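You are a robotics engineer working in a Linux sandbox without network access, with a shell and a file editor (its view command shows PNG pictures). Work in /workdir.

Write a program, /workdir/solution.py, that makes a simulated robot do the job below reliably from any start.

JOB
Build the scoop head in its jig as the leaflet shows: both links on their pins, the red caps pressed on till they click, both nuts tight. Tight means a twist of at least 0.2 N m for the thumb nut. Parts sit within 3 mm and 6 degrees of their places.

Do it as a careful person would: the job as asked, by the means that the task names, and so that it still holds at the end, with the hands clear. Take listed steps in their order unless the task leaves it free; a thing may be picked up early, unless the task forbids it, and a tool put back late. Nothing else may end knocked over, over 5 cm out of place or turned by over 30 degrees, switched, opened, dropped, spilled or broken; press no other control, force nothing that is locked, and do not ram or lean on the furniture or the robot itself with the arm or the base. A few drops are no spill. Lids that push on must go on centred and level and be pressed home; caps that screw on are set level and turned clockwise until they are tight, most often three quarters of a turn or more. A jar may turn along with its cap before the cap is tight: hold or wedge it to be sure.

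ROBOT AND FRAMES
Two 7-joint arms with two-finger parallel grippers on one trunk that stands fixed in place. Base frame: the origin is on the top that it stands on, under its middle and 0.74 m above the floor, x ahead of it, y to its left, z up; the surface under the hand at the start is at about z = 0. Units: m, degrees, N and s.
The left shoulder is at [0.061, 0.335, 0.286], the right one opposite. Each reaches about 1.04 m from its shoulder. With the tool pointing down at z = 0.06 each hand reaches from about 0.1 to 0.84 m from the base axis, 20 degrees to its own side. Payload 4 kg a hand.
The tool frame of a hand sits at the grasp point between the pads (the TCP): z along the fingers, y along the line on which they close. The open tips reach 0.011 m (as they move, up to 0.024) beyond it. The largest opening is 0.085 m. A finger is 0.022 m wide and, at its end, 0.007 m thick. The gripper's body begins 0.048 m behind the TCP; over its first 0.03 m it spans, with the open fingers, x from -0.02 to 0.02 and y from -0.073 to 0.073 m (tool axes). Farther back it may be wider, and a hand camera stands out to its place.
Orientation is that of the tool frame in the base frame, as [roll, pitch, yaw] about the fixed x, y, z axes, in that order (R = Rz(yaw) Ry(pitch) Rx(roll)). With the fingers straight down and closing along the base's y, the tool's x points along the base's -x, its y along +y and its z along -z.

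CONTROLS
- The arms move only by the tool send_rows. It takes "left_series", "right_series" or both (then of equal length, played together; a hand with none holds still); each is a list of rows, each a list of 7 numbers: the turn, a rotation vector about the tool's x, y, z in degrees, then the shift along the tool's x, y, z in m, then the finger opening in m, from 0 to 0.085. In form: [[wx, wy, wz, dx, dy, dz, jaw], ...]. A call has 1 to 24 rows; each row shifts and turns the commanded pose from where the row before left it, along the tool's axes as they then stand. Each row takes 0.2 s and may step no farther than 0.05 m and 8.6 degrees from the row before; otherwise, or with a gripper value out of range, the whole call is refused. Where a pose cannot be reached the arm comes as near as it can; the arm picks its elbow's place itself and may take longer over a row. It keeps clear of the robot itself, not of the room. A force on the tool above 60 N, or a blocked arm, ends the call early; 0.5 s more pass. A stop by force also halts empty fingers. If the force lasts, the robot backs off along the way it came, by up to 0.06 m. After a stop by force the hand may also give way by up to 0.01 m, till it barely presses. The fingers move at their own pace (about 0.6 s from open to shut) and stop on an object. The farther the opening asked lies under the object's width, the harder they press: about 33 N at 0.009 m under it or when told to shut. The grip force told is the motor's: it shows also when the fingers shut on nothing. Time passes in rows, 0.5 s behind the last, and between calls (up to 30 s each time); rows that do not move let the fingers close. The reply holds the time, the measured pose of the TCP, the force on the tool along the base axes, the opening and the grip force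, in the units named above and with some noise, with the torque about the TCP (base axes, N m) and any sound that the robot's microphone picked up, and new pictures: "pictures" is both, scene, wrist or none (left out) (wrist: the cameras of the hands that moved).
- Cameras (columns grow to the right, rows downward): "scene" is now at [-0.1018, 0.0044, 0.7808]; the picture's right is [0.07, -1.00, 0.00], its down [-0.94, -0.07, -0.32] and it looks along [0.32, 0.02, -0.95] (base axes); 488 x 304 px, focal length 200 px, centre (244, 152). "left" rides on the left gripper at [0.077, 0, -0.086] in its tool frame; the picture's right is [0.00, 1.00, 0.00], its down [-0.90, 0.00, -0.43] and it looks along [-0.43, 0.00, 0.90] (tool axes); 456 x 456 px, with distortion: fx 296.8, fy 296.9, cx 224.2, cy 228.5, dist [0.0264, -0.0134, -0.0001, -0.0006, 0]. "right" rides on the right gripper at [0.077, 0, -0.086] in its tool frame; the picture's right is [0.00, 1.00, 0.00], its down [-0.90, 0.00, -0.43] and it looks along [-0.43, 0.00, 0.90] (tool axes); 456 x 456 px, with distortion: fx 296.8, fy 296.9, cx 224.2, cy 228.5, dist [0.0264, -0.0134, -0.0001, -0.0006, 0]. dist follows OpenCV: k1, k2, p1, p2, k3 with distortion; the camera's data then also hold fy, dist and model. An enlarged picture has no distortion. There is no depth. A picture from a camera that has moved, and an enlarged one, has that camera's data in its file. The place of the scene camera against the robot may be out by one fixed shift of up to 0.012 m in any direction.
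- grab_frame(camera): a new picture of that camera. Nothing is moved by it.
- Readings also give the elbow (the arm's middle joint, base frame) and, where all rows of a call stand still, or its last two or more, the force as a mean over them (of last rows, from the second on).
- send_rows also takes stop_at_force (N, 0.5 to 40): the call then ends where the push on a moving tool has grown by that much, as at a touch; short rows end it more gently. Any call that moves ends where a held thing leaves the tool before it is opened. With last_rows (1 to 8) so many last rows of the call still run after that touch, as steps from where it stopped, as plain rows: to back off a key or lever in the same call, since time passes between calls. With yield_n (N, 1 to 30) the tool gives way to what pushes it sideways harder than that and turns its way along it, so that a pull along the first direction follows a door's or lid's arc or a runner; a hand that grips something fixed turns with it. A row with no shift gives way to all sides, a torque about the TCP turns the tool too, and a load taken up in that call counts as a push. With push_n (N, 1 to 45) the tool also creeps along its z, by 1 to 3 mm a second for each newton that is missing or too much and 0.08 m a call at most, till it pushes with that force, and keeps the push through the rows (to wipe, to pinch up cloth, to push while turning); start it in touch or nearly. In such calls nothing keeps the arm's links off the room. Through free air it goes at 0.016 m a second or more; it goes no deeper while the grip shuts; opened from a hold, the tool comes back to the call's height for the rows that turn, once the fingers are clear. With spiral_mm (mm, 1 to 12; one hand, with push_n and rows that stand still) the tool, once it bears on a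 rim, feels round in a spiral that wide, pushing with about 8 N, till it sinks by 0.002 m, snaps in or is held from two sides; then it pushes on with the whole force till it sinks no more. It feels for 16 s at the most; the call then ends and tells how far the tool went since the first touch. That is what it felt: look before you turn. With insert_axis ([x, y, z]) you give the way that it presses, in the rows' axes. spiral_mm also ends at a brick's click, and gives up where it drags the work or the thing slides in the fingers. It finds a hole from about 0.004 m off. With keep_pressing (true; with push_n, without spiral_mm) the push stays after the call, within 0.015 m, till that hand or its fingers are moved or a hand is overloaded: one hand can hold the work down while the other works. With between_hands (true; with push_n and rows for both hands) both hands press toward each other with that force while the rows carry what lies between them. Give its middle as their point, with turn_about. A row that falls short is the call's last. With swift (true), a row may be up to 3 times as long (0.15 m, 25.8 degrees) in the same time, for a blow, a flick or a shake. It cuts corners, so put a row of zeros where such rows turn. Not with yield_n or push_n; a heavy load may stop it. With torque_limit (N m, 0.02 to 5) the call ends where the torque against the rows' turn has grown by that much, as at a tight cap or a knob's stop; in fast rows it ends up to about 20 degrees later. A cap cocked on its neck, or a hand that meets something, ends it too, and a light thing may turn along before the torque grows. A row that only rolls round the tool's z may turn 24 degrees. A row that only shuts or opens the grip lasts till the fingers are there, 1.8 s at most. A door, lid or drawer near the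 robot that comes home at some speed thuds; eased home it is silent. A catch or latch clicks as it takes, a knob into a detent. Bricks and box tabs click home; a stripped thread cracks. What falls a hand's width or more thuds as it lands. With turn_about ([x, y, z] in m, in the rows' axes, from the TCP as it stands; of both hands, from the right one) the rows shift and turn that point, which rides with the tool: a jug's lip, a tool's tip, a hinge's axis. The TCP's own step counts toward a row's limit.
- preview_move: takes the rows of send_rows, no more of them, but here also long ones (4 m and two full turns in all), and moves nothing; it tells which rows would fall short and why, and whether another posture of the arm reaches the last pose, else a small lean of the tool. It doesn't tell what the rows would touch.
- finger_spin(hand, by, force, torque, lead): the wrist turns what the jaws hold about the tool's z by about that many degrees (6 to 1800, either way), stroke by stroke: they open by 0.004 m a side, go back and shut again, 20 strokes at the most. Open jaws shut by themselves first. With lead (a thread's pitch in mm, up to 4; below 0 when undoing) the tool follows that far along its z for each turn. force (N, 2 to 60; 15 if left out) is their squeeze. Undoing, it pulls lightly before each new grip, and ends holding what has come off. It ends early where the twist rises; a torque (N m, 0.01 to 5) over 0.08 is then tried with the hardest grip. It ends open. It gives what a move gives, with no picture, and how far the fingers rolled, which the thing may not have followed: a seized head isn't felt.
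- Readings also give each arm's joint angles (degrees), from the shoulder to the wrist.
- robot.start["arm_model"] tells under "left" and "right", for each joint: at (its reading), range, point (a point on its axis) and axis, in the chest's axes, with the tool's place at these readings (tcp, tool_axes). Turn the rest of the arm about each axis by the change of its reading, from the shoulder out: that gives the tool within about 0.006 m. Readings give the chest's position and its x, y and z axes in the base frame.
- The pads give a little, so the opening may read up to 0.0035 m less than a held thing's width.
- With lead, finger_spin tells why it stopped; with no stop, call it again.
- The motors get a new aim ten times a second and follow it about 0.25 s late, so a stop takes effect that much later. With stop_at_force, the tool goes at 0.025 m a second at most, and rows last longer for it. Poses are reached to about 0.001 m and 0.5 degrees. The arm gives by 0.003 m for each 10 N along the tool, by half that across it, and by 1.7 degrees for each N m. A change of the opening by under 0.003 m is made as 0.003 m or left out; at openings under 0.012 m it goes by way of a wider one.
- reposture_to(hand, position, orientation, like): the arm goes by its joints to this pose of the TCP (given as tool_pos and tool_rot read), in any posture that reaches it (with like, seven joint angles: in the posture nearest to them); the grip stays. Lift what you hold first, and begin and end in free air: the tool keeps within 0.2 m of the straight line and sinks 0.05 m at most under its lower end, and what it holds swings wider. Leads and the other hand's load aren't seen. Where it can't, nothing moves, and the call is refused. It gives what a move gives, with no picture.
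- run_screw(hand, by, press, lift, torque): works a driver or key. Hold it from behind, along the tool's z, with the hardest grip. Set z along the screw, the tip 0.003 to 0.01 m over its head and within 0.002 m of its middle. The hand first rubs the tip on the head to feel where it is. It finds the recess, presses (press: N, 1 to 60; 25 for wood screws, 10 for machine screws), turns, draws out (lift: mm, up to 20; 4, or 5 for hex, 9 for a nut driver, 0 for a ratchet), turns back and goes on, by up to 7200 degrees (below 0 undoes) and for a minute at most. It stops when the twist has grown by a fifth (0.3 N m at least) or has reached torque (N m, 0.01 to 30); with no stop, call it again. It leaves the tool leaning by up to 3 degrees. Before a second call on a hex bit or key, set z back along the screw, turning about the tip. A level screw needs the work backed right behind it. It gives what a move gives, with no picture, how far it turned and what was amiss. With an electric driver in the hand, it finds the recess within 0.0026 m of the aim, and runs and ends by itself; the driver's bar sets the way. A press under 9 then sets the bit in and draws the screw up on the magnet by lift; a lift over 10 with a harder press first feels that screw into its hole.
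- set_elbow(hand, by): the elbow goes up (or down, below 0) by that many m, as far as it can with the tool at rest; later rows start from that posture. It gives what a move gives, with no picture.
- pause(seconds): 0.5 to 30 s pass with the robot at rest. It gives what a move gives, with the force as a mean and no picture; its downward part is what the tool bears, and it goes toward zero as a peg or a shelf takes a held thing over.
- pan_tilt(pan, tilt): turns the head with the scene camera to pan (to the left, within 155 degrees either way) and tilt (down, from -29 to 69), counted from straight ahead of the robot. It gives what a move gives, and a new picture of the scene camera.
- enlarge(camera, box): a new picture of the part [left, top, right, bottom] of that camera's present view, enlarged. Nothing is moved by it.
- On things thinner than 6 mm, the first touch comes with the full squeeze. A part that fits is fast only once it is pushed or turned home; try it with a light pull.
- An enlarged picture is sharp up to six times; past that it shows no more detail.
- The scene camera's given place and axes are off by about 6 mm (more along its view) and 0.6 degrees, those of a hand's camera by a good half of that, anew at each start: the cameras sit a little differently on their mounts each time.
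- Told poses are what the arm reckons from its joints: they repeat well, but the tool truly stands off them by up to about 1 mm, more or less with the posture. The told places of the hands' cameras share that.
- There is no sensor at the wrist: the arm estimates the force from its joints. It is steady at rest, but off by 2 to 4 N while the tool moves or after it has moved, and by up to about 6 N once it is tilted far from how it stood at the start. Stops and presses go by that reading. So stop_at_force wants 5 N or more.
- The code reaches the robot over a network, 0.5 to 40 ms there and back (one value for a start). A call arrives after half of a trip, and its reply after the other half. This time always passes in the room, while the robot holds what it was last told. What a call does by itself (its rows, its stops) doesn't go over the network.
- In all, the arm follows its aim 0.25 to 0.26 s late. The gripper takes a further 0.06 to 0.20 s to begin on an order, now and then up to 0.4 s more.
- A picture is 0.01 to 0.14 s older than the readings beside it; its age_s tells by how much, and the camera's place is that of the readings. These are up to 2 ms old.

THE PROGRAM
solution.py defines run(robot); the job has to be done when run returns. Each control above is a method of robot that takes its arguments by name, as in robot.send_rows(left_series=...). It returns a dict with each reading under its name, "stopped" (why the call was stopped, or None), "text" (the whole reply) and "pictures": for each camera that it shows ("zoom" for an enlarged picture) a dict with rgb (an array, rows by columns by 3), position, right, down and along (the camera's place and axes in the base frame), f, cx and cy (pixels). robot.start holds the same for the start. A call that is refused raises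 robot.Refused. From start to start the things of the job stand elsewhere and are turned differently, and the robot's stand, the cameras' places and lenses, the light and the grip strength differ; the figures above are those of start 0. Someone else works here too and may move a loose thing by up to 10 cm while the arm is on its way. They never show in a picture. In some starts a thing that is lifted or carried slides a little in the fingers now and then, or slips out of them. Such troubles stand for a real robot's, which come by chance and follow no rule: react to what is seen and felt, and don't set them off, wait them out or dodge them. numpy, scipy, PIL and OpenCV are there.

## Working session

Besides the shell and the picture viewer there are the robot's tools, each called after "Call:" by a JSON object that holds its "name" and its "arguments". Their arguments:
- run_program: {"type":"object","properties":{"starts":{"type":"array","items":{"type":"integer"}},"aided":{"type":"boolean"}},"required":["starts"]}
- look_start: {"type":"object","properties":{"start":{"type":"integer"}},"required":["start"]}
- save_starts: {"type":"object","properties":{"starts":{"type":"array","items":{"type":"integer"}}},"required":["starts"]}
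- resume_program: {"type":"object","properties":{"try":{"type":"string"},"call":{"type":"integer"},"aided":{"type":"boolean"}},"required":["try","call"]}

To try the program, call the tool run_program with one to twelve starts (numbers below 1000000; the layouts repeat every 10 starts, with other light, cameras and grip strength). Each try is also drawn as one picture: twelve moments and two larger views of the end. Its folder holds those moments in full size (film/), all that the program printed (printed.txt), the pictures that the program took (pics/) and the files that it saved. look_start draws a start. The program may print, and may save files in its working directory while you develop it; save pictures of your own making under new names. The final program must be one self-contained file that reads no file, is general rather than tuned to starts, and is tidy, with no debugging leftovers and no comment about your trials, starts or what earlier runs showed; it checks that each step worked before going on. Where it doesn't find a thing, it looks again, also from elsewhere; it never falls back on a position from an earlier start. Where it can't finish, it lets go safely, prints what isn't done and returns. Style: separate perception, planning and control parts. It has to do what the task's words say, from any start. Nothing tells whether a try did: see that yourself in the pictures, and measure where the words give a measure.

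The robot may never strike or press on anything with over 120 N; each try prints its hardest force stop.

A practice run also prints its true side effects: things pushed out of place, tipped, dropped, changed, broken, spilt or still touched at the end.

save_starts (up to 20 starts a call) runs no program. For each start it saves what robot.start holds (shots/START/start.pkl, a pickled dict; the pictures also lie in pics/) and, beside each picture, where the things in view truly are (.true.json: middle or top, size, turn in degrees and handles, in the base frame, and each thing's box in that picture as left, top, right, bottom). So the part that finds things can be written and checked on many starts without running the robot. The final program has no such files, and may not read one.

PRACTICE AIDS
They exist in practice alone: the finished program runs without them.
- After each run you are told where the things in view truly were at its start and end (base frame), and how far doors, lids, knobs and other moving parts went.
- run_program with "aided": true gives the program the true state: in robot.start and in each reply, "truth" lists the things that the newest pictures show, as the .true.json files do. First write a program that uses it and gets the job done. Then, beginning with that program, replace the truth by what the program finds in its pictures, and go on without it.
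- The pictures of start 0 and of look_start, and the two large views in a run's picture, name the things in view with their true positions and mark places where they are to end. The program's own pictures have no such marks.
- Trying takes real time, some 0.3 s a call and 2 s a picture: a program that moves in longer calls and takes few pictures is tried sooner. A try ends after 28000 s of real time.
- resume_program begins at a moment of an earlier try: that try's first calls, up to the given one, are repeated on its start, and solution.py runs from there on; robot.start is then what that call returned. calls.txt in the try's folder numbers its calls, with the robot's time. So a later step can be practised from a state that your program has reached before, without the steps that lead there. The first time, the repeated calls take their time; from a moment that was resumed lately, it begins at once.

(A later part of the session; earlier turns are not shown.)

```bash
cd /workdir; cat src/30_perception.py | head -420
```

```text
# =============================================================================
# Perception
# =============================================================================

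TABLE_TINT = np.array([0.71, 0.87, 1.0], np.float32)


def table_colour(rgb):
    """The colour of the blue table top, which serves as the camera's white balance."""
    pixels = rgb[::4, ::4].reshape(-1, 3).astype(np.float32) + 1
    pixels = pixels[pixels[:, 2] > 0.6 * np.median(pixels[:, 2])]
    blueness = np.log(pixels[:, 2] / pixels[:, 0])
    return np.median(pixels[abs(blueness - np.percentile(blueness, 93)) < 0.1], axis=0)


def colour_flags(rgb, table):
    """For each pixel, the colours that it may be, as bits."""
    image = cv2.GaussianBlur(rgb.astype(np.float32), (0, 0), 0.7) * (TABLE_TINT / table)
    r, g, b = cv2.split(image + np.float32(0.01))
    most, least = np.maximum(np.maximum(r, g), b), np.minimum(np.minimum(r, g), b)
    bluish = (b > 1.19 * r) & (b < 1.85 * r) & (b > 1.03 * g) & (g > 1.05 * r)

    def spread(values):
        small = cv2.resize(values.astype(np.float32), (32, 32), interpolation=cv2.INTER_AREA)
        return cv2.resize(cv2.GaussianBlur(small, (0, 0), 2), rgb.shape[1::-1])

    sample = bluish & (b > 0.4)
    level = most * (spread(sample) + 0.02) / (spread(sample * b) + 0.02)
    warmth, hue = (r - b) / r, (g - b) / np.maximum(r - b, 1e-3)
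    neutral = most - least < 0.17 * most + 0.01
    blue, green = bluish & (level > 0.42), (g > 1.2 * np.maximum(r, b)) & (level > 0.15)
    lit = level > 0.13
    tests = {
        BLUE: blue, NOT_BLUE: ~blue, GREEN: green, NOT_GREEN: ~green,
        NEUTRAL: neutral, PALE: neutral & (level > 0.75),
        DARK: (level < 0.42) & (most - least < 0.13) | neutral & (level < 0.66),
        RED: lit & (g < 0.6 * r) & (warmth > 0.4) & (hue < 0.17),
        ORANGE: lit & (warmth > 0.5) & (hue >= 0.17) & (hue < 0.47),
        YELLOW: lit & (hue < 1.2) & (warmth > 0.36) & (hue > np.maximum(0.5, 0.86 - 0.45 * warmth)),
        WOOD: (level > 0.3) & (warmth > 0.22) & (warmth < 0.68) & (hue > 0.4) & (hue < 0.72),
    }
    flags = np.zeros(rgb.shape[:2], np.uint16)
    for flag, test in tests.items():
        flags |= test * np.uint16(flag)
    return flags


class View:
    """A picture without distortion, the camera's pose and the robot's parts in front of it."""

    def __init__(self, rgb, pose, focal, centre, table, robot_balls):
        self.rgb, self.pose, self.focal, self.centre = rgb, pose, focal, np.asarray(centre, float)
        self.table, self.size = table, np.array(rgb.shape[1::-1])
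        self.robot_balls = robot_balls[carry(inv(pose), robot_balls[:, :3])[:, 2] > 0]
        self.robot_balls = self.robot_balls[np.linalg.norm(self.robot_balls[:, :3] - self.eye, axis=1)
                                            > self.robot_balls[:, 3] + 1]

    @property
    def eye(self):
        return self.pose[:3, 3]

    def project(self, points):
        seen = (points - self.eye) @ self.pose[:3, :3]
        return self.centre + self.focal * seen[..., :2] / np.maximum(seen[..., 2:], 1.0)

    def ground(self, pixels, z=0.0):
        """Where the rays through these pixels meet the level z."""
        rays = at_height((np.atleast_2d(pixels) - self.centre) / self.focal, 1) @ self.pose[:3, :3].T
        return self.eye + rays * (z - self.eye[2]) / np.minimum(rays[:, 2:], -1e-3)

    def scale(self, point):
        """Pixels for each millimetre at that point."""
        return self.focal / max(1.0, (point - self.eye) @ self.pose[:3, 2])

    def contains(self, pixels, border=0):
        return ((pixels >= border) & (pixels <= self.size - 1 - border)).all(-1)

    @cached_property
    def flags(self):
        flags = colour_flags(self.rgb, self.table)
        ring = circle(0, 0, 1, 10)
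        for *middle, radius in self.robot_balls:
            ray = middle - self.eye
            distance = np.linalg.norm(ray)
            if ray @ self.pose[:3, 2] > max(1.2 * radius, 0.3 * distance):
                across = np.linalg.svd(ray[None])[2][1:]
                self._block(flags, middle + ring @ across * radius / math.sqrt(1 - (radius / distance) ** 2))
        return flags

    def _block(self, flags, points):
        pixels = np.clip(self.project(points), -2e4, 2e4)
        cv2.fillConvexPoly(flags, cv2.convexHull(np.round(pixels).astype(np.int32)), BLOCKED)

    def blank_out(self, thing, margin):
        """Leaves a known thing out of the search for others."""
        outward = np.sign(thing.shape.corners - thing.shape.centre)
        points = carry(thing.pose, thing.shape.corners + margin * outward)
        points = points[(points - self.eye) @ self.pose[:3, 2] > 5]
        if len(points) > 2:
            self._block(self.flags, points)

    def flags_at(self, points):
        pixels = self.project(points)
        u, v = np.moveaxis(np.clip(np.round(pixels), 0, self.size - 1).astype(int), -1, 0)
        return np.where(self.contains(pixels), self.flags[v, u], BLOCKED)

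    def blobs(self, paint, z):
        """The middle, at height z, and the area of each patch of a colour."""
        mask = (self.flags & paint > 0).astype(np.uint8)
        _, _, stats, middles = cv2.connectedComponentsWithStats(mask)
        big = np.flatnonzero(stats[1:, cv2.CC_STAT_AREA] >= 10) + 1
        return [(point, area / self.scale(point) ** 2) for point, area
                in zip(self.ground(middles[big], z), stats[big, cv2.CC_STAT_AREA])]


# ---- finding things by their colours ----------------------------------------

def colour_scores(view, shape, poses):
    """How well the shape's colours agree with the picture at each pose, from 0 to 1."""
    points = shape.marks @ poses[:, :3, :3].transpose(0, 2, 1) + poses[:, None, :3, 3]
    flags = view.flags_at(points)
    return np.where(flags == BLOCKED, 0.5, flags & shape.mark_paints > 0).mean(1)


def search_colours(view, shape, anchor, span, rest=np.eye(4)):
    """The pose, resting like `rest` with the anchor near that point, whose colours agree best."""
    offset = carry(rest, shape.anchor)[:2]
    upright = lean_of(rest) < 1
    period = shape.symmetry if upright else 360
    step, turn_step = shape.grain, min(20.0, math.degrees(1.5 * shape.grain / shape.radius))

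    def best_of(middle, reach, step, yaws):
        ticks = np.arange(-round(reach / step), round(reach / step) + 1) * step
        places = middle + np.array(list(itertools.product(ticks, ticks)))
        found = []
        for yaw in yaws:
            poses = np.tile(turn(2, yaw) @ shift(*-offset) @ rest, (len(places), 1, 1))
            poses[:, :2, 3] += places
            scores = colour_scores(view, shape, poses)
            place = places[scores >= scores.max() - 1e-9].mean(0)
            found.append((scores.max(), yaw, place))
        return max(found, key=lambda item: item[0])

    _, yaw, place = best_of(anchor[:2], span, step, np.arange(0, period or 1, turn_step))
    guesses = [yaw, yaw + 180] if period == 360 else [yaw]
    nudges = np.array([0, -1, 1, -2, 2, -3, 3] if period else [0]) * turn_step / 3
    _, yaw, place = max((best_of(place, step * 4 / 3, step / 3, guess + nudges) for guess in guesses),
                        key=lambda item: item[0])
    return flat(*place, 0, yaw) @ shift(*-offset) @ rest


def colour_match(view, thing):
    """The share of a thing that is in view, and how surely that share shows it."""
    shape = thing.shape
    flags = view.flags_at(carry(thing.pose, shape.marks))
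    seen = flags != BLOCKED
    if not seen.any():
        return 0.0, 0.0
    inside = (flags & shape.mark_paints > 0)[seen].mean()
    hull = cv2.convexHull(carry(thing.pose, shape.corners)[:, :2].astype(np.float32))[:, 0]
    outward = hull - hull.mean(0)
    outward *= (3 + shape.grain) / np.hypot(*outward.T)[:, None]
    around = at_height(hull + outward, thing.centre[2])
    around = np.r_[around, (around + np.roll(around, 1, 0)) / 2]
    flags = view.flags_at(around[~thing.solids.grown(2).hide(view.eye, around)])
    spill = (flags & CLUES[shape][0] > 0).mean() if len(flags) else 0.0
    return float(seen.mean()), float(inside - max(0.0, spill - 0.25))


# ---- measuring things by their edges ----------------------------------------

@dataclass
class Fit:
    pose: np.ndarray
    information: np.ndarray     # what the pictures alone tell of a step in the thing's frame
    support: float              # the share of the expected edges that were found


def firmness(*spreads):
    """The information matrix of a pose known to within these shifts and turns."""
    return np.diag(1.0 / np.square(spreads))


def seek_edges(view, pixels, normals, reach):
    """For each pixel the offset along its normal of the likeliest edge, and its contrast."""
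    step = max(0.5, reach / 10)
    ticks = np.arange(-round(reach / step) - 2, round(reach / step) + 3) * step
    low = np.clip(pixels.min(0) - 2 * reach - 6, 0, view.size - 2).astype(int)
    high = np.clip(pixels.max(0) + 2 * reach + 6, 0, view.size).astype(int)
    image = np.sqrt(view.rgb[low[1]:high[1], low[0]:high[0]].astype(np.float32) + 8) * 16
    image = cv2.GaussianBlur(image, (0, 0), max(0.7, 0.9 * step))
    tangents = normals[:, ::-1] * (-1, 1)
    profiles = 0
    for aside in (-3 * step, 0, 3 * step):
        spots = ((pixels - low + aside * tangents)[:, None] + ticks[:, None] * normals[:, None]).astype(np.float32)
        profiles += cv2.remap(image, spots, None, cv2.INTER_CUBIC, borderMode=cv2.BORDER_REPLICATE) / 3
    slopes = np.linalg.norm(profiles[:, 2:] - profiles[:, :-2], axis=2)
    before, here, after = slopes[:, :-2], slopes[:, 1:-1], slopes[:, 2:]
    merit = ((here >= before) & (here > after)) * here * np.exp(-0.5 * (ticks[2:-2] / (0.6 * reach)) ** 2)
    best = np.arange(len(pixels)), merit.argmax(1)
    bend = np.minimum(before[best] - 2 * here[best] + after[best], -1e-6)
    offsets = ticks[2:-2][best[1]] + step * np.clip(0.5 * (before[best] - after[best]) / bend, -1, 1)
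    return offsets, here[best] * (merit[best] > 0)


def match_edges(view, shape, pose, reach, others):
    """Pairs the shape's visible edge samples with edges of the picture."""
    eye = carry(inv(pose), view.eye)
    edges = shape.edges_from(eye)
    edges = edges[~shape.solids.grown(-0.15).hide(eye, edges[:, :3])]
    points = carry(pose, edges[:, :3])
    pixels = view.project(points)
    scale = view.scale(carry(pose, shape.centre))
    along = (view.project(points + 0.1 * edges[:, 3:6] @ pose[:3, :3].T) - pixels) / 0.1
    length = np.hypot(*along.T)
    keep = view.contains(pixels, 4) & (length > 0.2 * scale)
    keep[keep] = ~(others.hide(view.eye, points[keep]) | balls_hide(view.robot_balls, view.eye, points[keep]))
    if keep.sum() < 6:
        return None
    normals = along[keep][:, ::-1] * (-1, 1) / length[keep, None]
    window = max(1.5, reach * scale)
    offsets, contrast = seek_edges(view, pixels[keep], normals, window)
    weights = edges[keep, 6] * np.minimum(length[keep] / scale, 1)
    trust = np.clip((contrast - 2) / 8, 0, 1)
    return dict(view=view, points=edges[keep, :3], normals=normals, weights=weights, trust=trust, scale=scale,
                targets=pixels[keep] + offsets[:, None] * normals, window=window)


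def edge_errors(match, pose):
    """The pixel errors of matched edges, and how they change with a step in the thing's frame."""
    view, normals = match["view"], match["normals"]
    relative = inv(view.pose) @ pose
    seen = carry(relative, match["points"])
    flat_seen = seen[:, :2] / seen[:, 2:]
    errors = ((view.centre + view.focal * flat_seen - match["targets"]) * normals).sum(1)
    pull = (np.c_[normals, -(normals * flat_seen).sum(1)] * view.focal / seen[:, 2:]) @ relative[:3, :3]
    return errors, np.c_[pull, np.radians(np.cross(match["points"], pull))]


def fit_edges(views, shape, guess, prior, reach, others=Solids()):
    """Refines a pose on the edges in some pictures. The guess may be off by `reach`."""
    pose, information, support = guess, np.zeros((6, 6)), 0.0
    others = others.grown(0.3)
    for window in (reach, reach / 2, max(reach / 4, 0.6), 0.6):
        matches = [match for view in views if (match := match_edges(view, shape, pose, window, others))]
        if not matches:
            return Fit(guess, np.zeros((6, 6)), 0.0)
        for _ in range(4):
            information, gradient, found, expected = np.zeros((6, 6)), np.zeros(6), 0.0, 0.0
            for match in matches:
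                errors, slopes = edge_errors(match, pose)
                noise = math.hypot(0.4, shape.roughness * match["scale"])
                agreement = match["trust"] / (1 + (errors / max(noise, match["window"] / 4)) ** 2)
                weights = match["weights"] * agreement / noise ** 2 * min(1.0, 30 / match["weights"].sum())
                information += slopes.T @ (slopes * weights[:, None])
                gradient += slopes.T @ (errors * weights)
                found += match["weights"] @ ((abs(errors) < 2 * noise) & (match["trust"] > 0.15))
                expected += match["weights"].sum()
            pose = pose @ from_step(-np.linalg.solve(information + prior,
                                                     gradient + prior @ to_step(inv(guess) @ pose)))
            support = found / expected
    return Fit(pose, information, support)


# ---- the table and what stands on it ----------------------------------------

@dataclass
class Table:
    pose: np.ndarray
    half: np.ndarray

    def inset(self, points):
        """How far inside the edge of the top the points are."""
        return (self.half - abs(carry(inv(self.pose), points)[..., :2])).min(-1)

    def grid(self, spacing):
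        xs, ys = (np.arange(spacing / 2 - half, half, spacing) for half in self.half)
        return carry(self.pose, at_height(np.array(list(itertools.product(xs, ys))), 0))


def find_table(view):
    mask = cv2.morphologyEx((view.flags & BLUE > 0).astype(np.uint8), cv2.MORPH_OPEN, np.ones((9, 9)))
    outlines = cv2.findContours(mask, cv2.RETR_EXTERNAL, cv2.CHAIN_APPROX_SIMPLE)[0]
    largest = max(map(cv2.contourArea, outlines))
    pixels = np.concatenate([line[:, 0] for line in outlines if cv2.contourArea(line) > 0.04 * largest])
    hull = cv2.approxPolyDP(cv2.convexHull(pixels), 4, True)[:, 0]
    corners = view.ground(hull)[:, :2]
    sides = np.roll(corners, -1, 0) - corners
    weights = (sides ** 2).sum(1) * view.contains((hull + np.roll(hull, -1, 0)) / 2, 10)
    angles = np.degrees(np.arctan2(sides[:, 1], sides[:, 0]))
    offsets = wrap(4 * (angles - angles[:, None])) / 4
    votes = weights * (abs(offsets) < 3)
    best = votes.sum(1).argmax()
    axes = turn(2, angles[best] + np.average(offsets[best], weights=votes[best]))
    low, high = (pick(corners @ axes[:2, :2], axis=0) for pick in (np.min, np.max))
    return Table(axes @ shift(*(low + high) / 2), (high - low) / 2)


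def find_leaflet(view, table):
    places = table.grid(20)
    places = places[table.inset(places) > 70]
    best_score, best = 0.0, None
    for yaw in range(0, 360, 4):
        poses = np.tile(turn(2, yaw), (len(places), 1, 1))
        poses[:, :3, 3] = places
        feet = places[:, None] + carry(poses[0], LEAFLET.corners * (1, 1, 0)) - places[0]
        facing = (view.eye - places) @ poses[0, :3, 1] < 0
        poses = poses[(table.inset(feet).min(1) > -40) & facing]
        if len(poses):
            scores = colour_scores(view, LEAFLET, poses)
            if scores.max() > best_score:
                best_score, best = scores.max(), poses[scores.argmax()]
    if best_score < 0.7:
        return None
    return Thing(LEAFLET, fit_edges([view], LEAFLET, best, firmness(20, 20, 3, 0.3, 0.3, 4), 20).pose)


# The colour that gives each kind of thing away, and the range of its patch's area.
CLUES = {JIG: (WOOD, 1500, 30000), BOARD: (WOOD, 4000, 30000), COVER: (GREEN, 1200, 12000),
         JAWS[1]: (YELLOW, 200, 1100), JAWS[-1]: (YELLOW, 200, 1100), SLIDER: (PALE, 700, 7000),
         LINK: (ORANGE, 120, 2200), CAP: (RED, 50, 500), BUSH: (YELLOW, 25, 400), NUT: (DARK, 250, 1500)}


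def either_way(shape, pose):
    """The cover's outline does not tell which way round it lies."""
    return [pose, pose @ shift(*shape.centre) @ turn(2, 180) @ shift(*-shape.centre)] if shape is COVER else [pose]


def best_fit(views, shape, guesses, prior, reach, others=Solids()):
    return max((fit_edges(views, shape, guess, prior, reach, others) for guess in guesses),
               key=lambda fit: fit.support)


def resting_level(view, shape, point):
    """How high a part lies, going by the colours round it: the table, a board or the cover."""
    flags = view.flags_at(point + at_height(circle(0, 0, min(shape.radius + 4, 24), 24), 0))
    if (flags & (WOOD | GREEN) > 0).sum() <= 0.6 * (flags & BLUE > 0).sum():
        return 0.0
    return 15.0 if shape is LINK else 8.0


def identify(view, shape, point, rest):
    """The thing that lies like `rest` where the picture shows that point, and how sure that is; or None."""
    point = view.ground(view.project(point), carry(rest, shape.anchor)[2])[0]
    pose = search_colours(view, shape, point, 0.4 * shape.radius, rest)
    share, sureness = colour_match(view, Thing(shape, pose))
    if share < 0.3 or sureness < 0.6:
        return None
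    prior = firmness(5, 5, 1.5, 0.5, 0.5, 3 if shape.symmetry else 0.1)
    fit = best_fit([view], shape, either_way(shape, pose), prior, shape.grain)
    share, sureness = colour_match(view, Thing(shape, fit.pose))
    least_share, least_support = (0.45, 0.56) if shape in (NUT, SLIDER) else (0.3, 0.35)
    if share < least_share or sureness < 0.7 or fit.support < least_support:
        return None
    return Thing(shape, fit.pose), sureness + fit.support + 0.2 * share


def find_things(view, shapes, table):
    """The things of these kinds that a picture shows, with how sure each is."""
    found = []
    for shape in shapes:
        paint, least, most = CLUES[shape]
        for point, area in view.blobs(paint, shape.anchor[2]):
            if least < area < most and table.inset(point) > -20:
                level = 0.0 if shape in (JIG, BOARD, COVER) else resting_level(view, shape, point)
                finding = identify(view, shape, point, shift(z=level))
                if not finding and not shape.symmetry:
                    finding = identify(view, shape, point, raised(tipped(shape, turn(1, 90)), level))
                found += [finding] if finding else []
    kept = []
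    for thing, sureness in sorted(found, key=lambda item: -item[1] - item[0].shape.radius / 400):
        if not any(overlap(thing, other) for other, _ in kept):
            kept.append((thing, sureness))
    return kept


def alike(a, b):
    """Whether two findings are the same thing."""
    return a.shape is b.shape and math.dist(a.centre, b.centre) < 14 + a.shape.radius / 2


def overlap(a, b):
    """Whether two findings claim the same place. Small parts may lie on flat ones."""
    small, large = sorted((a, b), key=lambda thing: thing.shape.radius)
    if large.shape in (BOARD, COVER) and small.shape is not large.shape:
        return False
    return large.solids.distance([small.centre])[0] < 3


class Scene:
    """What is known of the table: the loose things on it and the parts already in the jig."""

    def __init__(self, view):
        self.table = find_table(view)
        self.leaflet = find_leaflet(view, self.table)
        self.jig = None
        self.loose = []
        self.decoys = []        # what looked like a part from afar, but is none
        self.fitted = {}        # by step, with poses in the jig's frame
        self.cells = self.table.grid(20)
        self.seen, self.bare = np.zeros((2, len(self.cells)), bool)

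    def assembly(self):
        if self.jig is None:
            return []
        return [self.jig] + [Thing(part.shape, self.jig.pose @ part.pose) for part in self.fitted.values()]

    def of_kind(self, shape):
        return [thing for thing in self.loose if thing.shape is shape]

    def nearest(self, shape, point, within):
        near = [thing for thing in self.of_kind(shape) if math.dist(thing.centre, point) < within]
        return min(near, key=lambda thing: math.dist(thing.centre, point), default=None)

    def correct(self, offset):
        """Shifts all that is known, once it is clear how far off the head camera is."""
        for thing in filter(None, [self.table, self.leaflet, *self.loose, *self.decoys]):
            thing.pose = shift(*offset) @ thing.pose
        self.cells += offset
```

```bash
cd /workdir; tail -n +421 src/30_perception.py; cat src/40_kinematics.py
```

```text
    def riders(self, part):
        """The loose parts that lie on this one."""
        return [thing for thing in self.loose if part.shape.symmetry and not thing.shape.symmetry
                and part.solids.distance([(*thing.centre[:2], part.centre[2])])[0] < 4]

    def update(self, view):
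        """Replaces what was known of the part of the table that the picture shows."""
        if self.leaflet:
            view.blank_out(self.leaflet, 10)
        if self.jig is None:
            self.jig = next((jig for jig, _ in find_things(view, [JIG], self.table)), None)
        for thing in self.assembly():
            view.blank_out(thing, 3)
        placed = [part.shape for part in self.fitted.values()]
        wanted = [BOARD] + [shape for shape, count in PARTS_LIST.items() if placed.count(shape) < count]
        found = [thing for thing, _ in find_things(view, wanted, self.table)
                 if not any(alike(thing, decoy) for decoy in self.decoys)]
        screens = solids_of(thing for thing in found if thing.shape.height > 20).grown(-1)

        def still_believed(old):
            if old.shape not in wanted or any(alike(new, old) or overlap(new, old) for new in found):
                return False
            points = np.r_[carry(old.pose, old.shape.marks), old.centre + at_height(circle(0, 0, 22, 12), 0)]
            return ((view.flags_at(points) == BLOCKED) | screens.hide(view.eye, points)).mean() > 0.05

        self.loose = [thing for thing in self.loose if still_believed(thing)] + found
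        flags = view.flags_at(self.cells[:, None] + at_height(np.r_[circle(0, 0, 9, 8), [(0, 0)]], 0))
        shown = (flags != BLOCKED).all(1) & ~screens.hide(view.eye, self.cells)
        self.bare[shown] = (flags[shown] & BLUE > 0).all(1)
        self.seen |= shown & (view.flags_at(self.cells[:, None] + at_height(circle(0, 0, 22, 6), 10)) != BLOCKED).all(1)

    def sight_jig(self, view, guesses):
        """Fits the jig in a picture from a camera that may sit some way off its place."""
        guesses = guesses + [search_colours(view, JIG, carry(self.jig.pose, JIG.anchor), 40)]
        guesses += [self.jig.pose @ shift(x) for x in (0, -12, 12)]
        return best_fit([view], JIG, guesses, firmness(8, 8, 8, 1, 1, 3), 8, solids_of(self.assembly()[1:]))

    def measure_loose(self, views, part):
        """Refits a loose part in some close views. Returns whether it is there."""
        others = solids_of([thing for thing in self.loose if thing is not part and thing.shape is not BOARD
                            and not alike(thing, part)] + self.assembly()).grown(-1)
        fit = fit_loose(views, part, others)
        if fit.support > 0.6:
            part.pose = fit.pose
            self.loose = [thing for thing in self.loose if thing is not part] + [part]
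        return fit.support > 0.6

    def dismiss(self, part):
        self.loose = [thing for thing in self.loose if thing is not part]
        self.decoys.append(part)

    def measure_jig(self, views, others=Solids()):
        """Refits the jig. Returns whether it was found about where it was."""
        others += solids_of(self.assembly()[1:] + [thing for thing in self.loose if thing.shape.height > 30])
        fit = fit_edges(views, JIG, self.jig.pose, firmness(1.5, 1.5, 0.35, 0.05, 0.05, 0.3), 2.5, others)
        if fit.support > 0.4:
            self.jig.pose = fit.pose
        return fit.support > 0.4

    def measure_fitted(self, views, name, prior, others=Solids()):
        """Fits a part in the jig; the result is in the jig's frame."""
        part = self.fitted[name]
        others += solids_of([self.jig] + [Thing(other.shape, self.jig.pose @ other.pose)
                                          for other in self.fitted.values() if other is not part]).grown(-0.5)
        fit = fit_edges(views, part.shape, self.jig.pose @ part.pose, prior, 3, others)
        return Fit(inv(self.jig.pose) @ fit.pose, fit.information, fit.support)

    def measure_linkage(self, views, others=Solids()):
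        """Refits the parts that can still move in the jig: the jaws turn and the slider slides."""
        for name, part in self.fitted.items():
            if part.shape is SLIDER or part.shape in JAWS.values():
                slide, play, swing = (2, 0.3, 0.3) if part.shape is SLIDER else (0.1, 0.1, 1.5)
                fit = self.measure_fitted(views, name, firmness(slide, play, 0.1, 0.03, 0.03, swing), others)
                if fit.support > 0.5:
                    part.pose = fit.pose


def fit_loose(views, part, others):
    """Fits a part that lies flat on the table or on something low, or else leans or has toppled."""
    shape, view = part.shape, views[0]

    def in_line(pose):
        """The pose, moved until the first view shows it where it shows the part."""
        centre = carry(pose, shape.centre)
        return shift(*view.ground(view.project(part.centre), centre[2])[0] - centre) @ pose

    levels = [part.pose[2, 3]] if part.centre[2] - shape.centre[2] > 20 else (0, 8, 15)[:2 + (shape is LINK)]
    spin = 3 if shape.symmetry else 0.1
    fit = best_fit(views, shape, [in_line(pose) for level in levels
                                  for pose in either_way(shape, flat(z=level, yaw=yaw_of(part.pose)))],
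                   firmness(3, 3, 0.8, 0.05, 0.05, spin), 3, others)
    if fit.support > 0.86:
        return fit
    guesses = [part.pose, fit.pose]
    if not shape.symmetry:
        turns = [turn(2, yaw) @ turn(1, tilt) for tilt in (25, 55, 90, 120) for yaw in range(0, 360, 30)]
        guesses += [in_line(raised(tipped(shape, rotation), 2)) for rotation in turns + [turn(1, 180)]]
    prior = firmness(3, 3, 3, 12, 12, spin)
    fits = sorted((fit_edges(views, shape, guess, prior, 3, others) for guess in guesses), key=lambda fit: -fit.support)
    askew = max((fit_edges(views, shape, fit.pose, prior, 1.5, others) for fit in fits[:6]),
                key=lambda fit: fit.support - lean_of(fit.pose) / 2000)
    return askew if askew.support > fit.support + 0.08 else fit


def fit_held(view, held, tool):
    """Fits a part in the fingers; they fix it along their closing line, but it may have slid between them."""
    shape = held.shape
    swing = 3 if shape in JAWS.values() else 0.5 if shape.symmetry else 0.1
    fit = fit_edges([view], shape, tool @ held.pose, firmness(1.5, 0.5, 0.8, 0.3, 0.7, swing), 2)
    if fit.support > 0.75:
        return fit
    slides = itertools.product((-5, 0, 5), (-3, 0, 4), (-8, 0, 8))
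    guesses = [tool @ shift(x, 0, z + 20) @ turn(1, tilt) @ shift(z=-20) @ held.pose for x, z, tilt in slides]
    slid = best_fit([view], shape, guesses, firmness(3, 0.5, 2, 0.3, 4, 2 * swing), 3)
    return slid if slid.support > fit.support + 0.12 else fit


def calibrate(mount, sightings):
    """Finds how the camera sits on the hand, and where the jig is; None if the sightings disagree.

    Each sighting is the tool's pose and a fit of the jig that was made with the old mount.
    """
    def errors(x):
        jig = jig_pose @ from_step(x[6:])
        steps = [x[:6] / (3, 3, 3, 0.4, 0.4, 0.4), [jig[2, 3] / 0.5, jig[2, 0] / 0.002, jig[2, 1] / 0.002]]
        steps += [whiten @ to_step(inv(jig) @ tool @ mount @ from_step(x[:6]) @ seen) for tool, seen, whiten in terms]
        return np.concatenate(steps)

    jig_pose = sightings[0][1].pose
    wobble = np.linalg.inv(firmness(0.2, 0.2, 0.2, 0.05, 0.05, 0.05))
    terms = [(tool, inv(tool @ mount) @ fit.pose,
              np.linalg.cholesky(np.linalg.inv(np.linalg.inv(fit.information) + wobble)).T)
             for tool, fit in sightings]
    x = least_squares(errors, np.zeros(12), loss="soft_l1", f_scale=2.0).x
    mount, jig_pose = mount @ from_step(x[:6]), jig_pose @ from_step(x[6:])
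    misses = [np.linalg.norm((inv(jig_pose) @ tool @ mount @ seen)[:3, 3]) for tool, seen, _ in terms]
    return (mount, jig_pose) if np.median(misses) < 1.5 else None
# =============================================================================
# Planning
# =============================================================================

DOWN = turn(0, 180)     # the tool pointing down, its camera toward +x


class ArmModel:
    """An arm's joints and outline, good to about a centimetre."""

    def __init__(self, name, shoulder):
        self.name, self.shoulder = name, np.asarray(shoulder, float)
        self.sign = 1 if name == "right" else -1
        foot = self.shoulder * (1, 1, 0)
        self.column = np.r_[beads(foot, foot + (0, 0, 200), 47, 8), beads(foot - (30, 0, 0), foot - (30, 0, -80), 36),
                            [(*self.shoulder, 70)]]

    def frames(self, joints):
        """The elbow's place and the tool's pose."""
        q, s = joints, self.sign
        elbow = shift(*self.shoulder) @ turn(2, s * q[0]) @ turn(1, q[1]) @ shift(z=UPPER_ARM)
        wrist = elbow @ turn(2, -s * q[2]) @ turn(1, q[3]) @ shift(z=FOREARM)
        tool = wrist @ turn(2, -s * q[4]) @ turn(1, q[5]) @ turn(2, 180 - s * q[6]) @ shift(z=WRIST_TO_TCP)
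        return elbow[:3, 3], tool

    def posture(self, tool):
        """The joint angles, with the elbow on top, that give this pose; None beyond the arm's length."""
        x, y, z = tool[:3, 3] - WRIST_TO_TCP * tool[:3, 2] - self.shoulder
        span = math.sqrt(x * x + y * y + z * z)
        if not 130 < span < UPPER_ARM + FOREARM:
            return None
        azimuth = math.degrees(math.atan2(y, x))
        lift = math.acos((UPPER_ARM ** 2 + span ** 2 - FOREARM ** 2) / (2 * UPPER_ARM * span))
        upper = math.degrees(math.atan2(math.hypot(x, y), z) - lift)
        bend = math.degrees(math.acos((span ** 2 - UPPER_ARM ** 2 - FOREARM ** 2) / (2 * UPPER_ARM * FOREARM)))
        w = turn(1, -upper - bend) @ turn(2, -azimuth) @ tool @ turn(2, 180)
        wrist = np.degrees([math.atan2(w[1, 2], w[0, 2]), math.acos(np.clip(w[2, 2], -1, 1)),
                            math.atan2(w[2, 1], -w[2, 0])])
        s = self.sign
        return np.array([s * azimuth, upper, 0.0, bend, -s * wrist[0], wrist[1], -s * wrist[2]])

    def slack(self, tool):
        """By how many degrees the joint nearest its end could still turn."""
        q = self.posture(tool)
        if q is None:
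            return -180.0
        return float(min(170 - abs(q[0]), q[1] + 25, q[3] - 14, 145 - q[3] + 3, 170 - abs(q[4]),
                         q[5] - 8, 117 - q[5], 178 - abs(q[6])))

    def limb_balls(self, tool, elbow=None):
        """The upper arm and the forearm."""
        if elbow is None:
            elbow = self.frames(self.posture(tool))[0]
        wrist = tool[:3, 3] - WRIST_TO_TCP * tool[:3, 2]
        return np.r_[beads(self.shoulder, elbow, 56, 9)[1:], [(*elbow, 68)], beads(elbow, wrist, 52, 7)]

    def body(self, tool, hand, elbow=None):
        """The limbs and the hand, given as balls in the tool frame."""
        return np.r_[self.limb_balls(tool, elbow), carry_balls(tool, hand)]

    def to_polar(self, tool):
        """The wrist's bearing and radius, the TCP's height, the tool's lean (two values) and spin."""
        x, y, _ = tool[:3, 3] - WRIST_TO_TCP * tool[:3, 2] - self.shoulder
        bearing = math.degrees(math.atan2(y, x))
        local = turn(2, -bearing) @ tool @ DOWN
        axis = np.array([-local[1, 2], local[0, 2]])
        lean = axis / max(np.hypot(*axis), 1e-9) * lean_of(local)
        spin = yaw_of(from_step([0, 0, 0, *-lean, 0]) @ local)
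        return np.array([bearing, math.hypot(x, y), tool[2, 3], *lean, spin])

    def from_polar(self, polar):
        bearing, radius, height, *lean, spin = polar
        tool = (shift(*self.shoulder) @ turn(2, bearing) @ shift(radius) @ from_step([0, 0, 0, *lean, 0])
                @ turn(2, spin) @ DOWN @ shift(z=WRIST_TO_TCP))
        tool[2, 3] = height
        return tool


def hand_balls(opening):
    return np.r_[finger_balls(opening), PALM]
```

```bash
cd /workdir; cat src/50_planning.py
```

```text
SAFE_LEVEL = 112.0      # above the jig and all loose things
WIDE_MARGIN, NARROW_MARGIN = 16.0, 5.0


class Room:
    """What one arm has to keep clear of, and by what margin."""

    def __init__(self, arm, scene, other_arm, margin, leave_out=()):
        self.arm, self.table, self.margin = arm, scene.table, margin
        self.balls = np.r_[MAST + (0, 0, 0, 0.6 * margin), HEAD, other_arm + (0, 0, 0, margin)]
        self.column = arm.column + (0, 0, 0, 0.7 * margin)
        self.tall = Solids()
        if scene.leaflet:
            behind = carry(inv(scene.table.pose), carry(scene.leaflet.pose, (0, 1000, 0)))
            side = abs(behind[:2]).argmax()
            facing = turn(2, 90 * side + (0 if behind[side] > 0 else 180))
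            wall = Solids.prism(rectangle(scene.table.half[side] + 5, 3000, -3000, 3000), -1000, 3000)
            self.tall = scene.leaflet.solids.grown(margin) + wall.moved(scene.table.pose @ facing)
        self.low = solids_of([thing for thing in scene.loose if thing not in leave_out] + scene.assembly())

    def clearance(self, tool, hand, elbow=None):
        """The room to spare from tall things; `hand` is the hand with its load, as balls."""
        hand = carry_balls(tool, hand)
        body = np.r_[hand, self.arm.limb_balls(tool, elbow)[2:]]
        return min(ball_gap(body, self.balls), ball_gap(hand, self.column), lowest(tool, PALM) - self.margin,
                   float((self.tall.distance(body[:, :3]) - body[:, 3]).min()),
                   float(self.table.inset(tool[:3, 3])) + 130)

    def low_clearance(self, tool, hand):
        """The distance from the jig and the loose things."""
        hand = carry_balls(tool, hand)
        hand = hand[hand[:, 2] - hand[:, 3] < SAFE_LEVEL + 20]
        if not len(hand):
            return 50.0
        return float((self.low.distance(hand[:, :3]) - hand[:, 3]).min())

    def ease(self, tool, hand):
        """Above 0 where the arm can take this pose; the more the better."""
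        slack = self.arm.slack(tool)
        return slack if slack < 0 else min(slack, self.clearance(tool, hand))


def lowest(tool, balls):
    return float((carry(tool, balls[:, :3])[:, 2] - balls[:, 3]).min())


def lifted(tool, hand, level=SAFE_LEVEL):
    """The pose, raised until the hand and its load are above that level."""
    return raised(tool, max(0.0, level - lowest(tool, hand)))


def leg_poses(arm, start, end, stride):
    """Poses from one polar place to another, no more than `stride` apart."""
    probe = [arm.from_polar(polar) for polar in np.linspace(start, end, 7)]
    steps = np.array([to_step(inv(a) @ b) for a, b in zip(probe, probe[1:])])
    length = max(np.linalg.norm(steps[:, :3], axis=1).max(), 5.5 * np.linalg.norm(steps[:, 3:], axis=1).max())
    return [arm.from_polar(polar) for polar in np.linspace(start, end, math.ceil(6 * length / stride) + 1)[1:]]


class Router:
    """Finds clear ways through the air from one pose to another. Its stops are polar places."""

    def __init__(self, room, start, goal, hand):
        self.room, self.hand = room, hand
        self.start, self.goal = room.arm.to_polar(start), room.arm.to_polar(goal)
        self.least = min(0.0, room.ease(start, hand) - 1)
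        self.least_low = min(10.0, room.low_clearance(start, hand) - 1, room.low_clearance(goal, hand) - 1)
        self.verdicts = {}

    def free(self, pose):
        return (self.room.ease(pose, self.hand) >= self.least
                and self.room.low_clearance(pose, self.hand) >= self.least_low)

    def clear(self, here, there):
        key = here.tobytes(), there.tobytes()
        if key not in self.verdicts:
            poses = leg_poses(self.room.arm, here, there, 20)[::-1]
            self.verdicts[key] = all(map(self.free, poses[::4] + poses[2::4] + poses[1::2]))
        return self.verdicts[key]

    def plain_stops(self):
        """The direct way, then ways up, round at some radius, and down."""
        a, b = self.start, self.goal
        yield [a, b]
        for height, radius, turn_first in itertools.product((0, 230, 330), (None, 275, 400, 560), (0, 1)):
            up, over = a.copy(), b.copy()
            up[2] = over[2] = max(height, a[2], b[2])
            attitude = (over if turn_first else up)[3:]
            yield [a, up, np.r_[up[0], radius or up[1], up[2], attitude],
                   np.r_[over[0], radius or over[1], up[2], attitude], over, b]

    def winding_stops(self):
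        """Ways by random places, joined up from both ends."""
        random = np.random.default_rng(0)
        ends = np.array([self.start, self.goal])
        trees = [[[end]] for end in ends]
        for _ in range(250):
            blend = ends[0] + (ends[1] - ends[0]) * np.clip(random.uniform(-0.3, 1.3, 6), 0, 1)
            spot = blend + random.normal(0, 1, 6) * (12, 70, 0, 5, 5, 35) + (0, 0, random.uniform(0, 330), 0, 0, 0)
            if random.random() < 0.4:
                spot[1], spot[3:5] = random.uniform(170, 330), 0
            if abs(spot[5]) > 178 or not self.free(self.room.arm.from_polar(spot)):
                continue
            links = [next((path for path in sorted(tree, key=lambda path: np.linalg.norm(
                (path[-1] - spot) * (6, 1, 1, 5, 5, 2)) + 100 * len(path))[:3] if self.clear(path[-1], spot)), None)
                for tree in trees]
            if all(links):
                yield links[0] + [spot] + links[1][::-1]
                return
            for tree, link in zip(trees, links):
                tree += [link + [spot]] if link else []

    def legs(self, thorough):
        if self.free(self.room.arm.from_polar(self.goal)):
            for stops in itertools.chain(self.plain_stops(), self.winding_stops() if thorough else ()):
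                legs = [(here, there) for here, there in zip(stops, stops[1:]) if abs(here - there).max() > 0.01]
                if all(self.clear(*leg) for leg in legs):
                    return legs
        return None


def find_route(room, start, goal, hand, stride=45.0, thorough=True):
    """A clear way through the air as a list of legs, each a list of poses; or None."""
    legs = Router(room, start, goal, hand).legs(thorough)
    return None if legs is None else [leg_poses(room.arm, *leg, stride) for leg in legs]


@dataclass(eq=False)
class Hold:
    """A way to hold a part."""
    pose: np.ndarray    # of the tool, in the part's frame
    width: float
    cost: float
    rest: np.ndarray    # of the part on the table, when it is let go


LEANS = [0] + [sign * lean for lean in (15, 25, 35, 45, 55, 62) for sign in (1, -1)]


def pinch(point, yaw, lean, rise, width):
    """The tool's pose with a point between the pads, `rise` above their lowest corner."""
    tip = tip_reach(width)
    x, z = 0.0, tip - rise
    if lean:
        # The middle of the level line across the pad.
        s, c = math.sin(math.radians(abs(lean))), math.cos(math.radians(lean))
        along_tip = min(2 * PAD_HALF_WIDTH, rise / s)
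        x, z = np.sign(lean) * (PAD_HALF_WIDTH - along_tip / 2), tip - (2 * rise - along_tip * s) / c / 2
    return shift(*point) @ turn(2, yaw) @ turn(1, lean) @ DOWN @ shift(-x, 0, -z)


def holds(shape, grips, leans):
    """The ways to hold a part that stands upright; the tool leans about its closing axis."""
    spots = [(grip, spot) for grip in grips for spot in grip.spots]
    for (rank, (grip, spot)), lean in itertools.product(enumerate(spots), leans):
        for yaw in grip.yaws if shape.symmetry else [0]:
            pose = pinch((*spot, grip.top - 0.4 * grip.depth), yaw, lean, 0.6 * grip.depth, grip.width)
            hand = carry_balls(pose, hand_balls(grip.width + (3 if grip is shape.grip else 8)))
            if (shape.solids.distance(hand[:, :3]) - hand[:, 3]).min() > 0:
                cost = 4 * rank + abs(lean) / 2 + 8 * (grip is not shape.grip) + 3 * (yaw and shape in JAWS.values())
                yield Hold(pose, grip.width, cost, np.eye(4))


def righting_holds(part):
    """The ways to take a toppled part so as to stand it up, or at least to lay it on its side."""
    shape, axis, width = part.shape, part.pose[:3, 2], part.shape.grip.width
    heading = math.degrees(math.atan2(axis[1], axis[0]))
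    floor = carry(part.pose, shape.corners)[:, 2].min()
    for yaw, lean, (rank, (along, depth)) in itertools.product(
            range(0, 360, 30), LEANS, enumerate([(0.76, 6), (0.6, 6), (0.76, 3), (0.5, 3)])):
        point = carry(part.pose, (0, 0, along * shape.height))
        pose = inv(part.pose) @ pinch(point, heading + yaw, lean, min(depth, point[2] - floor - 1.5), width)
        if abs(pose[2, 1]) > 0.1:
            continue
        rests = [tipped(shape, from_step([0, 0, 0, *pose[:3, 1] * tilt])) for tilt in (0, 90, -90)]
        for rest in [rest for rest in rests if lean_of(rest @ pose) > 123 and lowest(rest @ pose, PALM) > 22][:1]:
            fall = max(0.0, 0.5 - lowest(rest @ pose, finger_balls(width)))
            cost = 4 * rank + (lean ** 2 + (180 - lean_of(rest @ pose)) ** 2) / 200 + 35 * (rest is not rests[0])
            if fall < 7:
                yield Hold(pose, width, cost + fall, raised(rest, fall))


def same_turns(shape):
    """The turns that leave a part as it was."""
    return [turn(2, yaw) for yaw in range(0, 360, shape.symmetry or 15)]


def approach_ease(room, tool, opening, load=np.empty((0, 4)), least_gap=1.0):
    """How well the hand can come straight down to this pose, or below 0."""
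    hand = hand_balls(opening)
    above = lifted(tool, np.r_[hand, load])
    ease = min(room.ease(tool, hand), room.ease(above, np.r_[hand, load]))
    if ease < 0:
        return ease
    gap = min(room.low_clearance(raised(tool, by), hand) for by in (0, 8, 20, 40))
    return min(ease, 15, 5 * (gap - least_gap))


@dataclass(eq=False)
class Plan:
    """A part, the arm that takes it and how, and the pose that the part is to be given."""
    part: Thing
    arm: ArmModel
    spin: np.ndarray
    hold: Hold
    opening: float
    merit: float
    goal: np.ndarray = None
    direct: bool = True     # whether the goal is the seat, or a better place to take the part from

    @property
    def grasp(self):
        return self.part.pose @ self.spin @ self.hold.pose

    @property
    def delivery(self):
        return self.goal @ self.hold.pose


def grasps(room, part, ways):
    """The plans with which this arm can take a part where it lies, by one of these holds."""
    for hold, spin in itertools.product(ways, [np.eye(4)] if part.toppled else same_turns(part.shape)):
        for play in (12, 6):
            ease = approach_ease(room, part.pose @ spin @ hold.pose, hold.width + play)
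            if ease > 0:
                yield Plan(part, room.arm, spin, hold, hold.width + play, ease - hold.cost + play / 2)
                break


def placings(room, shape, place, hold, play, least_gap):
    """The poses in which a held part can be put down there, each with its ease, the best first.

    A round part may be turned in any way.
    """
    load = carry_balls(inv(hold.pose), shape.balls)
    poses = [place] if shape.symmetry else [place @ spin @ hold.rest for spin in same_turns(shape)]
    eases = [approach_ease(room, pose @ hold.pose, hold.width + play, load, least_gap) for pose in poses]
    return sorted(((ease + 0.05 * room.arm.slack(pose @ hold.pose), pose) for ease, pose in zip(eases, poses)
                   if ease > 0), key=lambda item: -item[0])


def seatings(room, shape, seat):
    """The upright holds with which this arm can seat a part, each with the part's pose for it."""
    return [(replace(hold, cost=hold.cost - ease), goal) for hold in holds(shape, [shape.grip], [0])
            for ease, goal in placings(room, shape, seat, hold, 1, -0.6)[:1]]


def direct_plans(room, part, ways):
    """The ways for this arm to take a part from above and put it straight in its seat."""
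    for hold, goal in [] if part.toppled else ways:
        for plan in grasps(room, part, [hold]):
            yield replace(plan, goal=goal)


def free_poses(scene, part, near):
    """Poses on the bare table with room all round the part, the nearest to a point first."""
    shape = part.shape
    own = part.solids.distance(scene.cells + (0, 0, part.centre[2])) < 25
    taken = cKDTree(scene.cells[~(scene.bare | own & scene.seen) | (scene.table.inset(scene.cells) < 40), :2])
    things = solids_of([thing for thing in scene.loose if thing is not part] + scene.assembly())
    outline = shape.balls[::3, :3] * (1, 1, 0)
    spots = scene.cells[taken.query(scene.cells[:, :2])[0] > 38][::3]
    for spot in sorted(spots, key=lambda spot: math.dist(spot[:2], near[:2])):
        for yaw in range(0, shape.symmetry or 1, 30):
            pose = flat(*spot, yaw) @ shift(*-shape.centre[:2])
            points = carry(pose, outline)
            if taken.query(points[:, :2])[0].min() > 28 and things.distance(points + (0, 0, 4)).min() > 30:
                yield pose


def staging_plans(rooms, scene, part, handy):
    """Ways to move a part to a place at which one of the arms can take it by one of its `handy` holds."""
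    shape = part.shape
    ways = list(righting_holds(part) if part.toppled else holds(shape, [shape.grip, *shape.spare_grips], LEANS))
    options = [(room, plan) for room in rooms
               for plan in sorted(grasps(room, part, ways), key=lambda plan: -plan.merit)[:4]]
    options.sort(key=lambda option: -option[1].merit)

    def good_place(pose):
        return any(plan.merit > 18 for room, best in zip(rooms, handy)
                   for plan in grasps(room, Thing(shape, pose), [replace(hold, cost=0) for hold in best[:2]]))

    def can_go_on(thing):
        onward = (hold for hold in righting_holds(thing) if lean_of(hold.rest) < 1)
        return not thing.toppled or any(any(grasps(room, thing, [hold])) for hold in onward for room in rooms)

    near = (2 * scene.jig.centre + part.centre) / 3
    places = list(itertools.islice(filter(good_place, free_poses(scene, part, near)), 40)) if options else []
    for room, plan in options:
        goals = (next((goal for ease, goal in placings(room, shape, place, plan.hold, 8, 4)
                       if ease > 5 and can_go_on(Thing(shape, goal))), None) for place in places)
        for goal in itertools.islice((goal for goal in goals if goal is not None), 2):
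            yield replace(plan, goal=goal, direct=False)


def way_up(room, grasp, hand):
    """Three poses that lift a part into free air, drawing it out from under anything above it; or None."""
    start = raised(grasp, 8)
    least = min(0.0, room.ease(start, hand) - 1)
    for aside in np.concatenate([[(0, 0)]] + [circle(0, 0, reach, 12) for reach in (15, 30, 50)]):
        out = shift(*aside) @ start
        top = lifted(out, hand)
        slide = [shift(*aside * share) @ start for share in (0.3, 0.6, 1) if aside.any()]
        climb = [raised(out, by) for by in np.linspace(0, top[2, 3] - out[2, 3], 7)]
        if (all(room.ease(pose, hand) >= least for pose in climb[::-1] + slide)
                and all(room.low_clearance(pose, hand) > 2 for pose in slide + climb * bool(slide))):
            return start, out, top
    return None


def can_carry(room, plan):
    hand = np.r_[hand_balls(plan.hold.width), carry_balls(inv(plan.hold.pose), plan.part.shape.balls)]
    way = way_up(room, plan.grasp, hand)
    return way is not None and find_route(room, way[-1], lifted(plan.delivery, hand), hand) is not None


# ---- where to look from, and where to wait ----------------------------------

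def look_pose(mount, target, distance, attitude, slant):
    """The tool's pose from which the camera sees the target, `slant` away from along the tool."""
    ray = np.array([-math.sin(math.radians(slant)), 0, math.cos(math.radians(slant))])
    return shift(*target) @ attitude @ shift(*-(mount[:3, 3] + distance * ray))


def attitudes(yaw_step, leans):
    """Attitudes of the tool, each leaning this much toward four sides."""
    for lean, yaw in itertools.product(leans, range(0, 360, yaw_step)):
        for axis, sign in itertools.product((0, 1), (1, -1)) if lean else [(0, 1)]:
            yield turn(2, yaw) @ turn(axis, sign * lean) @ DOWN


def angle_between(a, b):
    return math.degrees(math.acos(np.clip(((a[:3, :3] * b[:3, :3]).sum() - 1) / 2, -1, 1)))


def sees(room, tool, mount, points, hand):
    """Which of the points the camera sees from there."""
    camera = tool @ mount
    seen = carry(inv(camera), points)
    inside = (abs(seen[:, :2]).max(1) < 0.68 * seen[:, 2]) & (seen[:, 2] < 480)
    balls = np.r_[room.balls, room.column, carry_balls(tool, hand[hand[:, 2] > -80][::4] + (0, 0, 0, 4))]
    inside[inside] = ~(balls_hide(balls, camera[:3, 3], points[inside]) | room.tall.grown(4 - room.margin).hide(
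        camera[:3, 3], points[inside]))
    return inside


def viewpoints(room, mount, hand, points, distance, candidates, slant=15.0):
    """Those of the candidate attitudes, as poses, from which the arm can safely look at the points."""
    for attitude in candidates:
        tool = lifted(look_pose(mount, points.mean(0), distance, attitude, slant), hand)
        if room.ease(tool, hand) > 3 and sees(room, tool, mount, points, hand).mean() > 0.8:
            yield tool


def spread_out(poses, count):
    """Some of the poses, with attitudes as unlike as can be."""
    chosen = poses[:1]
    while len(chosen) < min(count, len(poses)):
        chosen.append(max(poses, key=lambda pose: min(angle_between(pose, other) for other in chosen)
                          - 0.7 * (180 - lean_of(pose))))
    return chosen


def search_view(room, mount, hand, cells):
    """The pose from which this arm sees most of these cells, and which of them it sees."""
    best = None, np.zeros(len(cells), bool)
    for target in cells[::max(1, len(cells) // 14)]:
        for tool in viewpoints(room, mount, hand, target[None], 330, attitudes(60, (0, 25)), 10):
            seen = sees(room, tool, mount, cells, hand)
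            if seen.sum() > best[1].sum():
                best = tool, seen
    return best


def waiting_poses(room, tool, hand, sweep, jig):
    """Poses that keep this arm clear of some balls, the best for staying out of the way first."""
    arm, now = room.arm, room.arm.to_polar(tool)
    rated = []
    for bearing, (radius, height), spin in itertools.product(
            range(-160, 161, 20), ((290, 260), (290, 340), (400, 340), (210, 440)), (0, 90, -90)):
        pose = arm.from_polar([bearing, radius, height, 0, 0, spin])
        ease = room.ease(pose, hand)
        if ease > 5 and (gap := ball_gap(arm.body(pose, hand[::6] + (0, 0, 0, 10)), sweep)) > 25:
            rated.append((min(gap, 150) + min(apart(pose, jig), 520) / 3 + 3 * min(ease, 25)
                          - abs(bearing - now[0]) / 3 - abs(spin - now[5]) / 15, bearing, pose))
    rated.sort(key=lambda item: -item[0])
    return [pose for index, (_, bearing, pose) in enumerate(rated)
            if bearing not in [item[1] for item in rated[:index]]]
```

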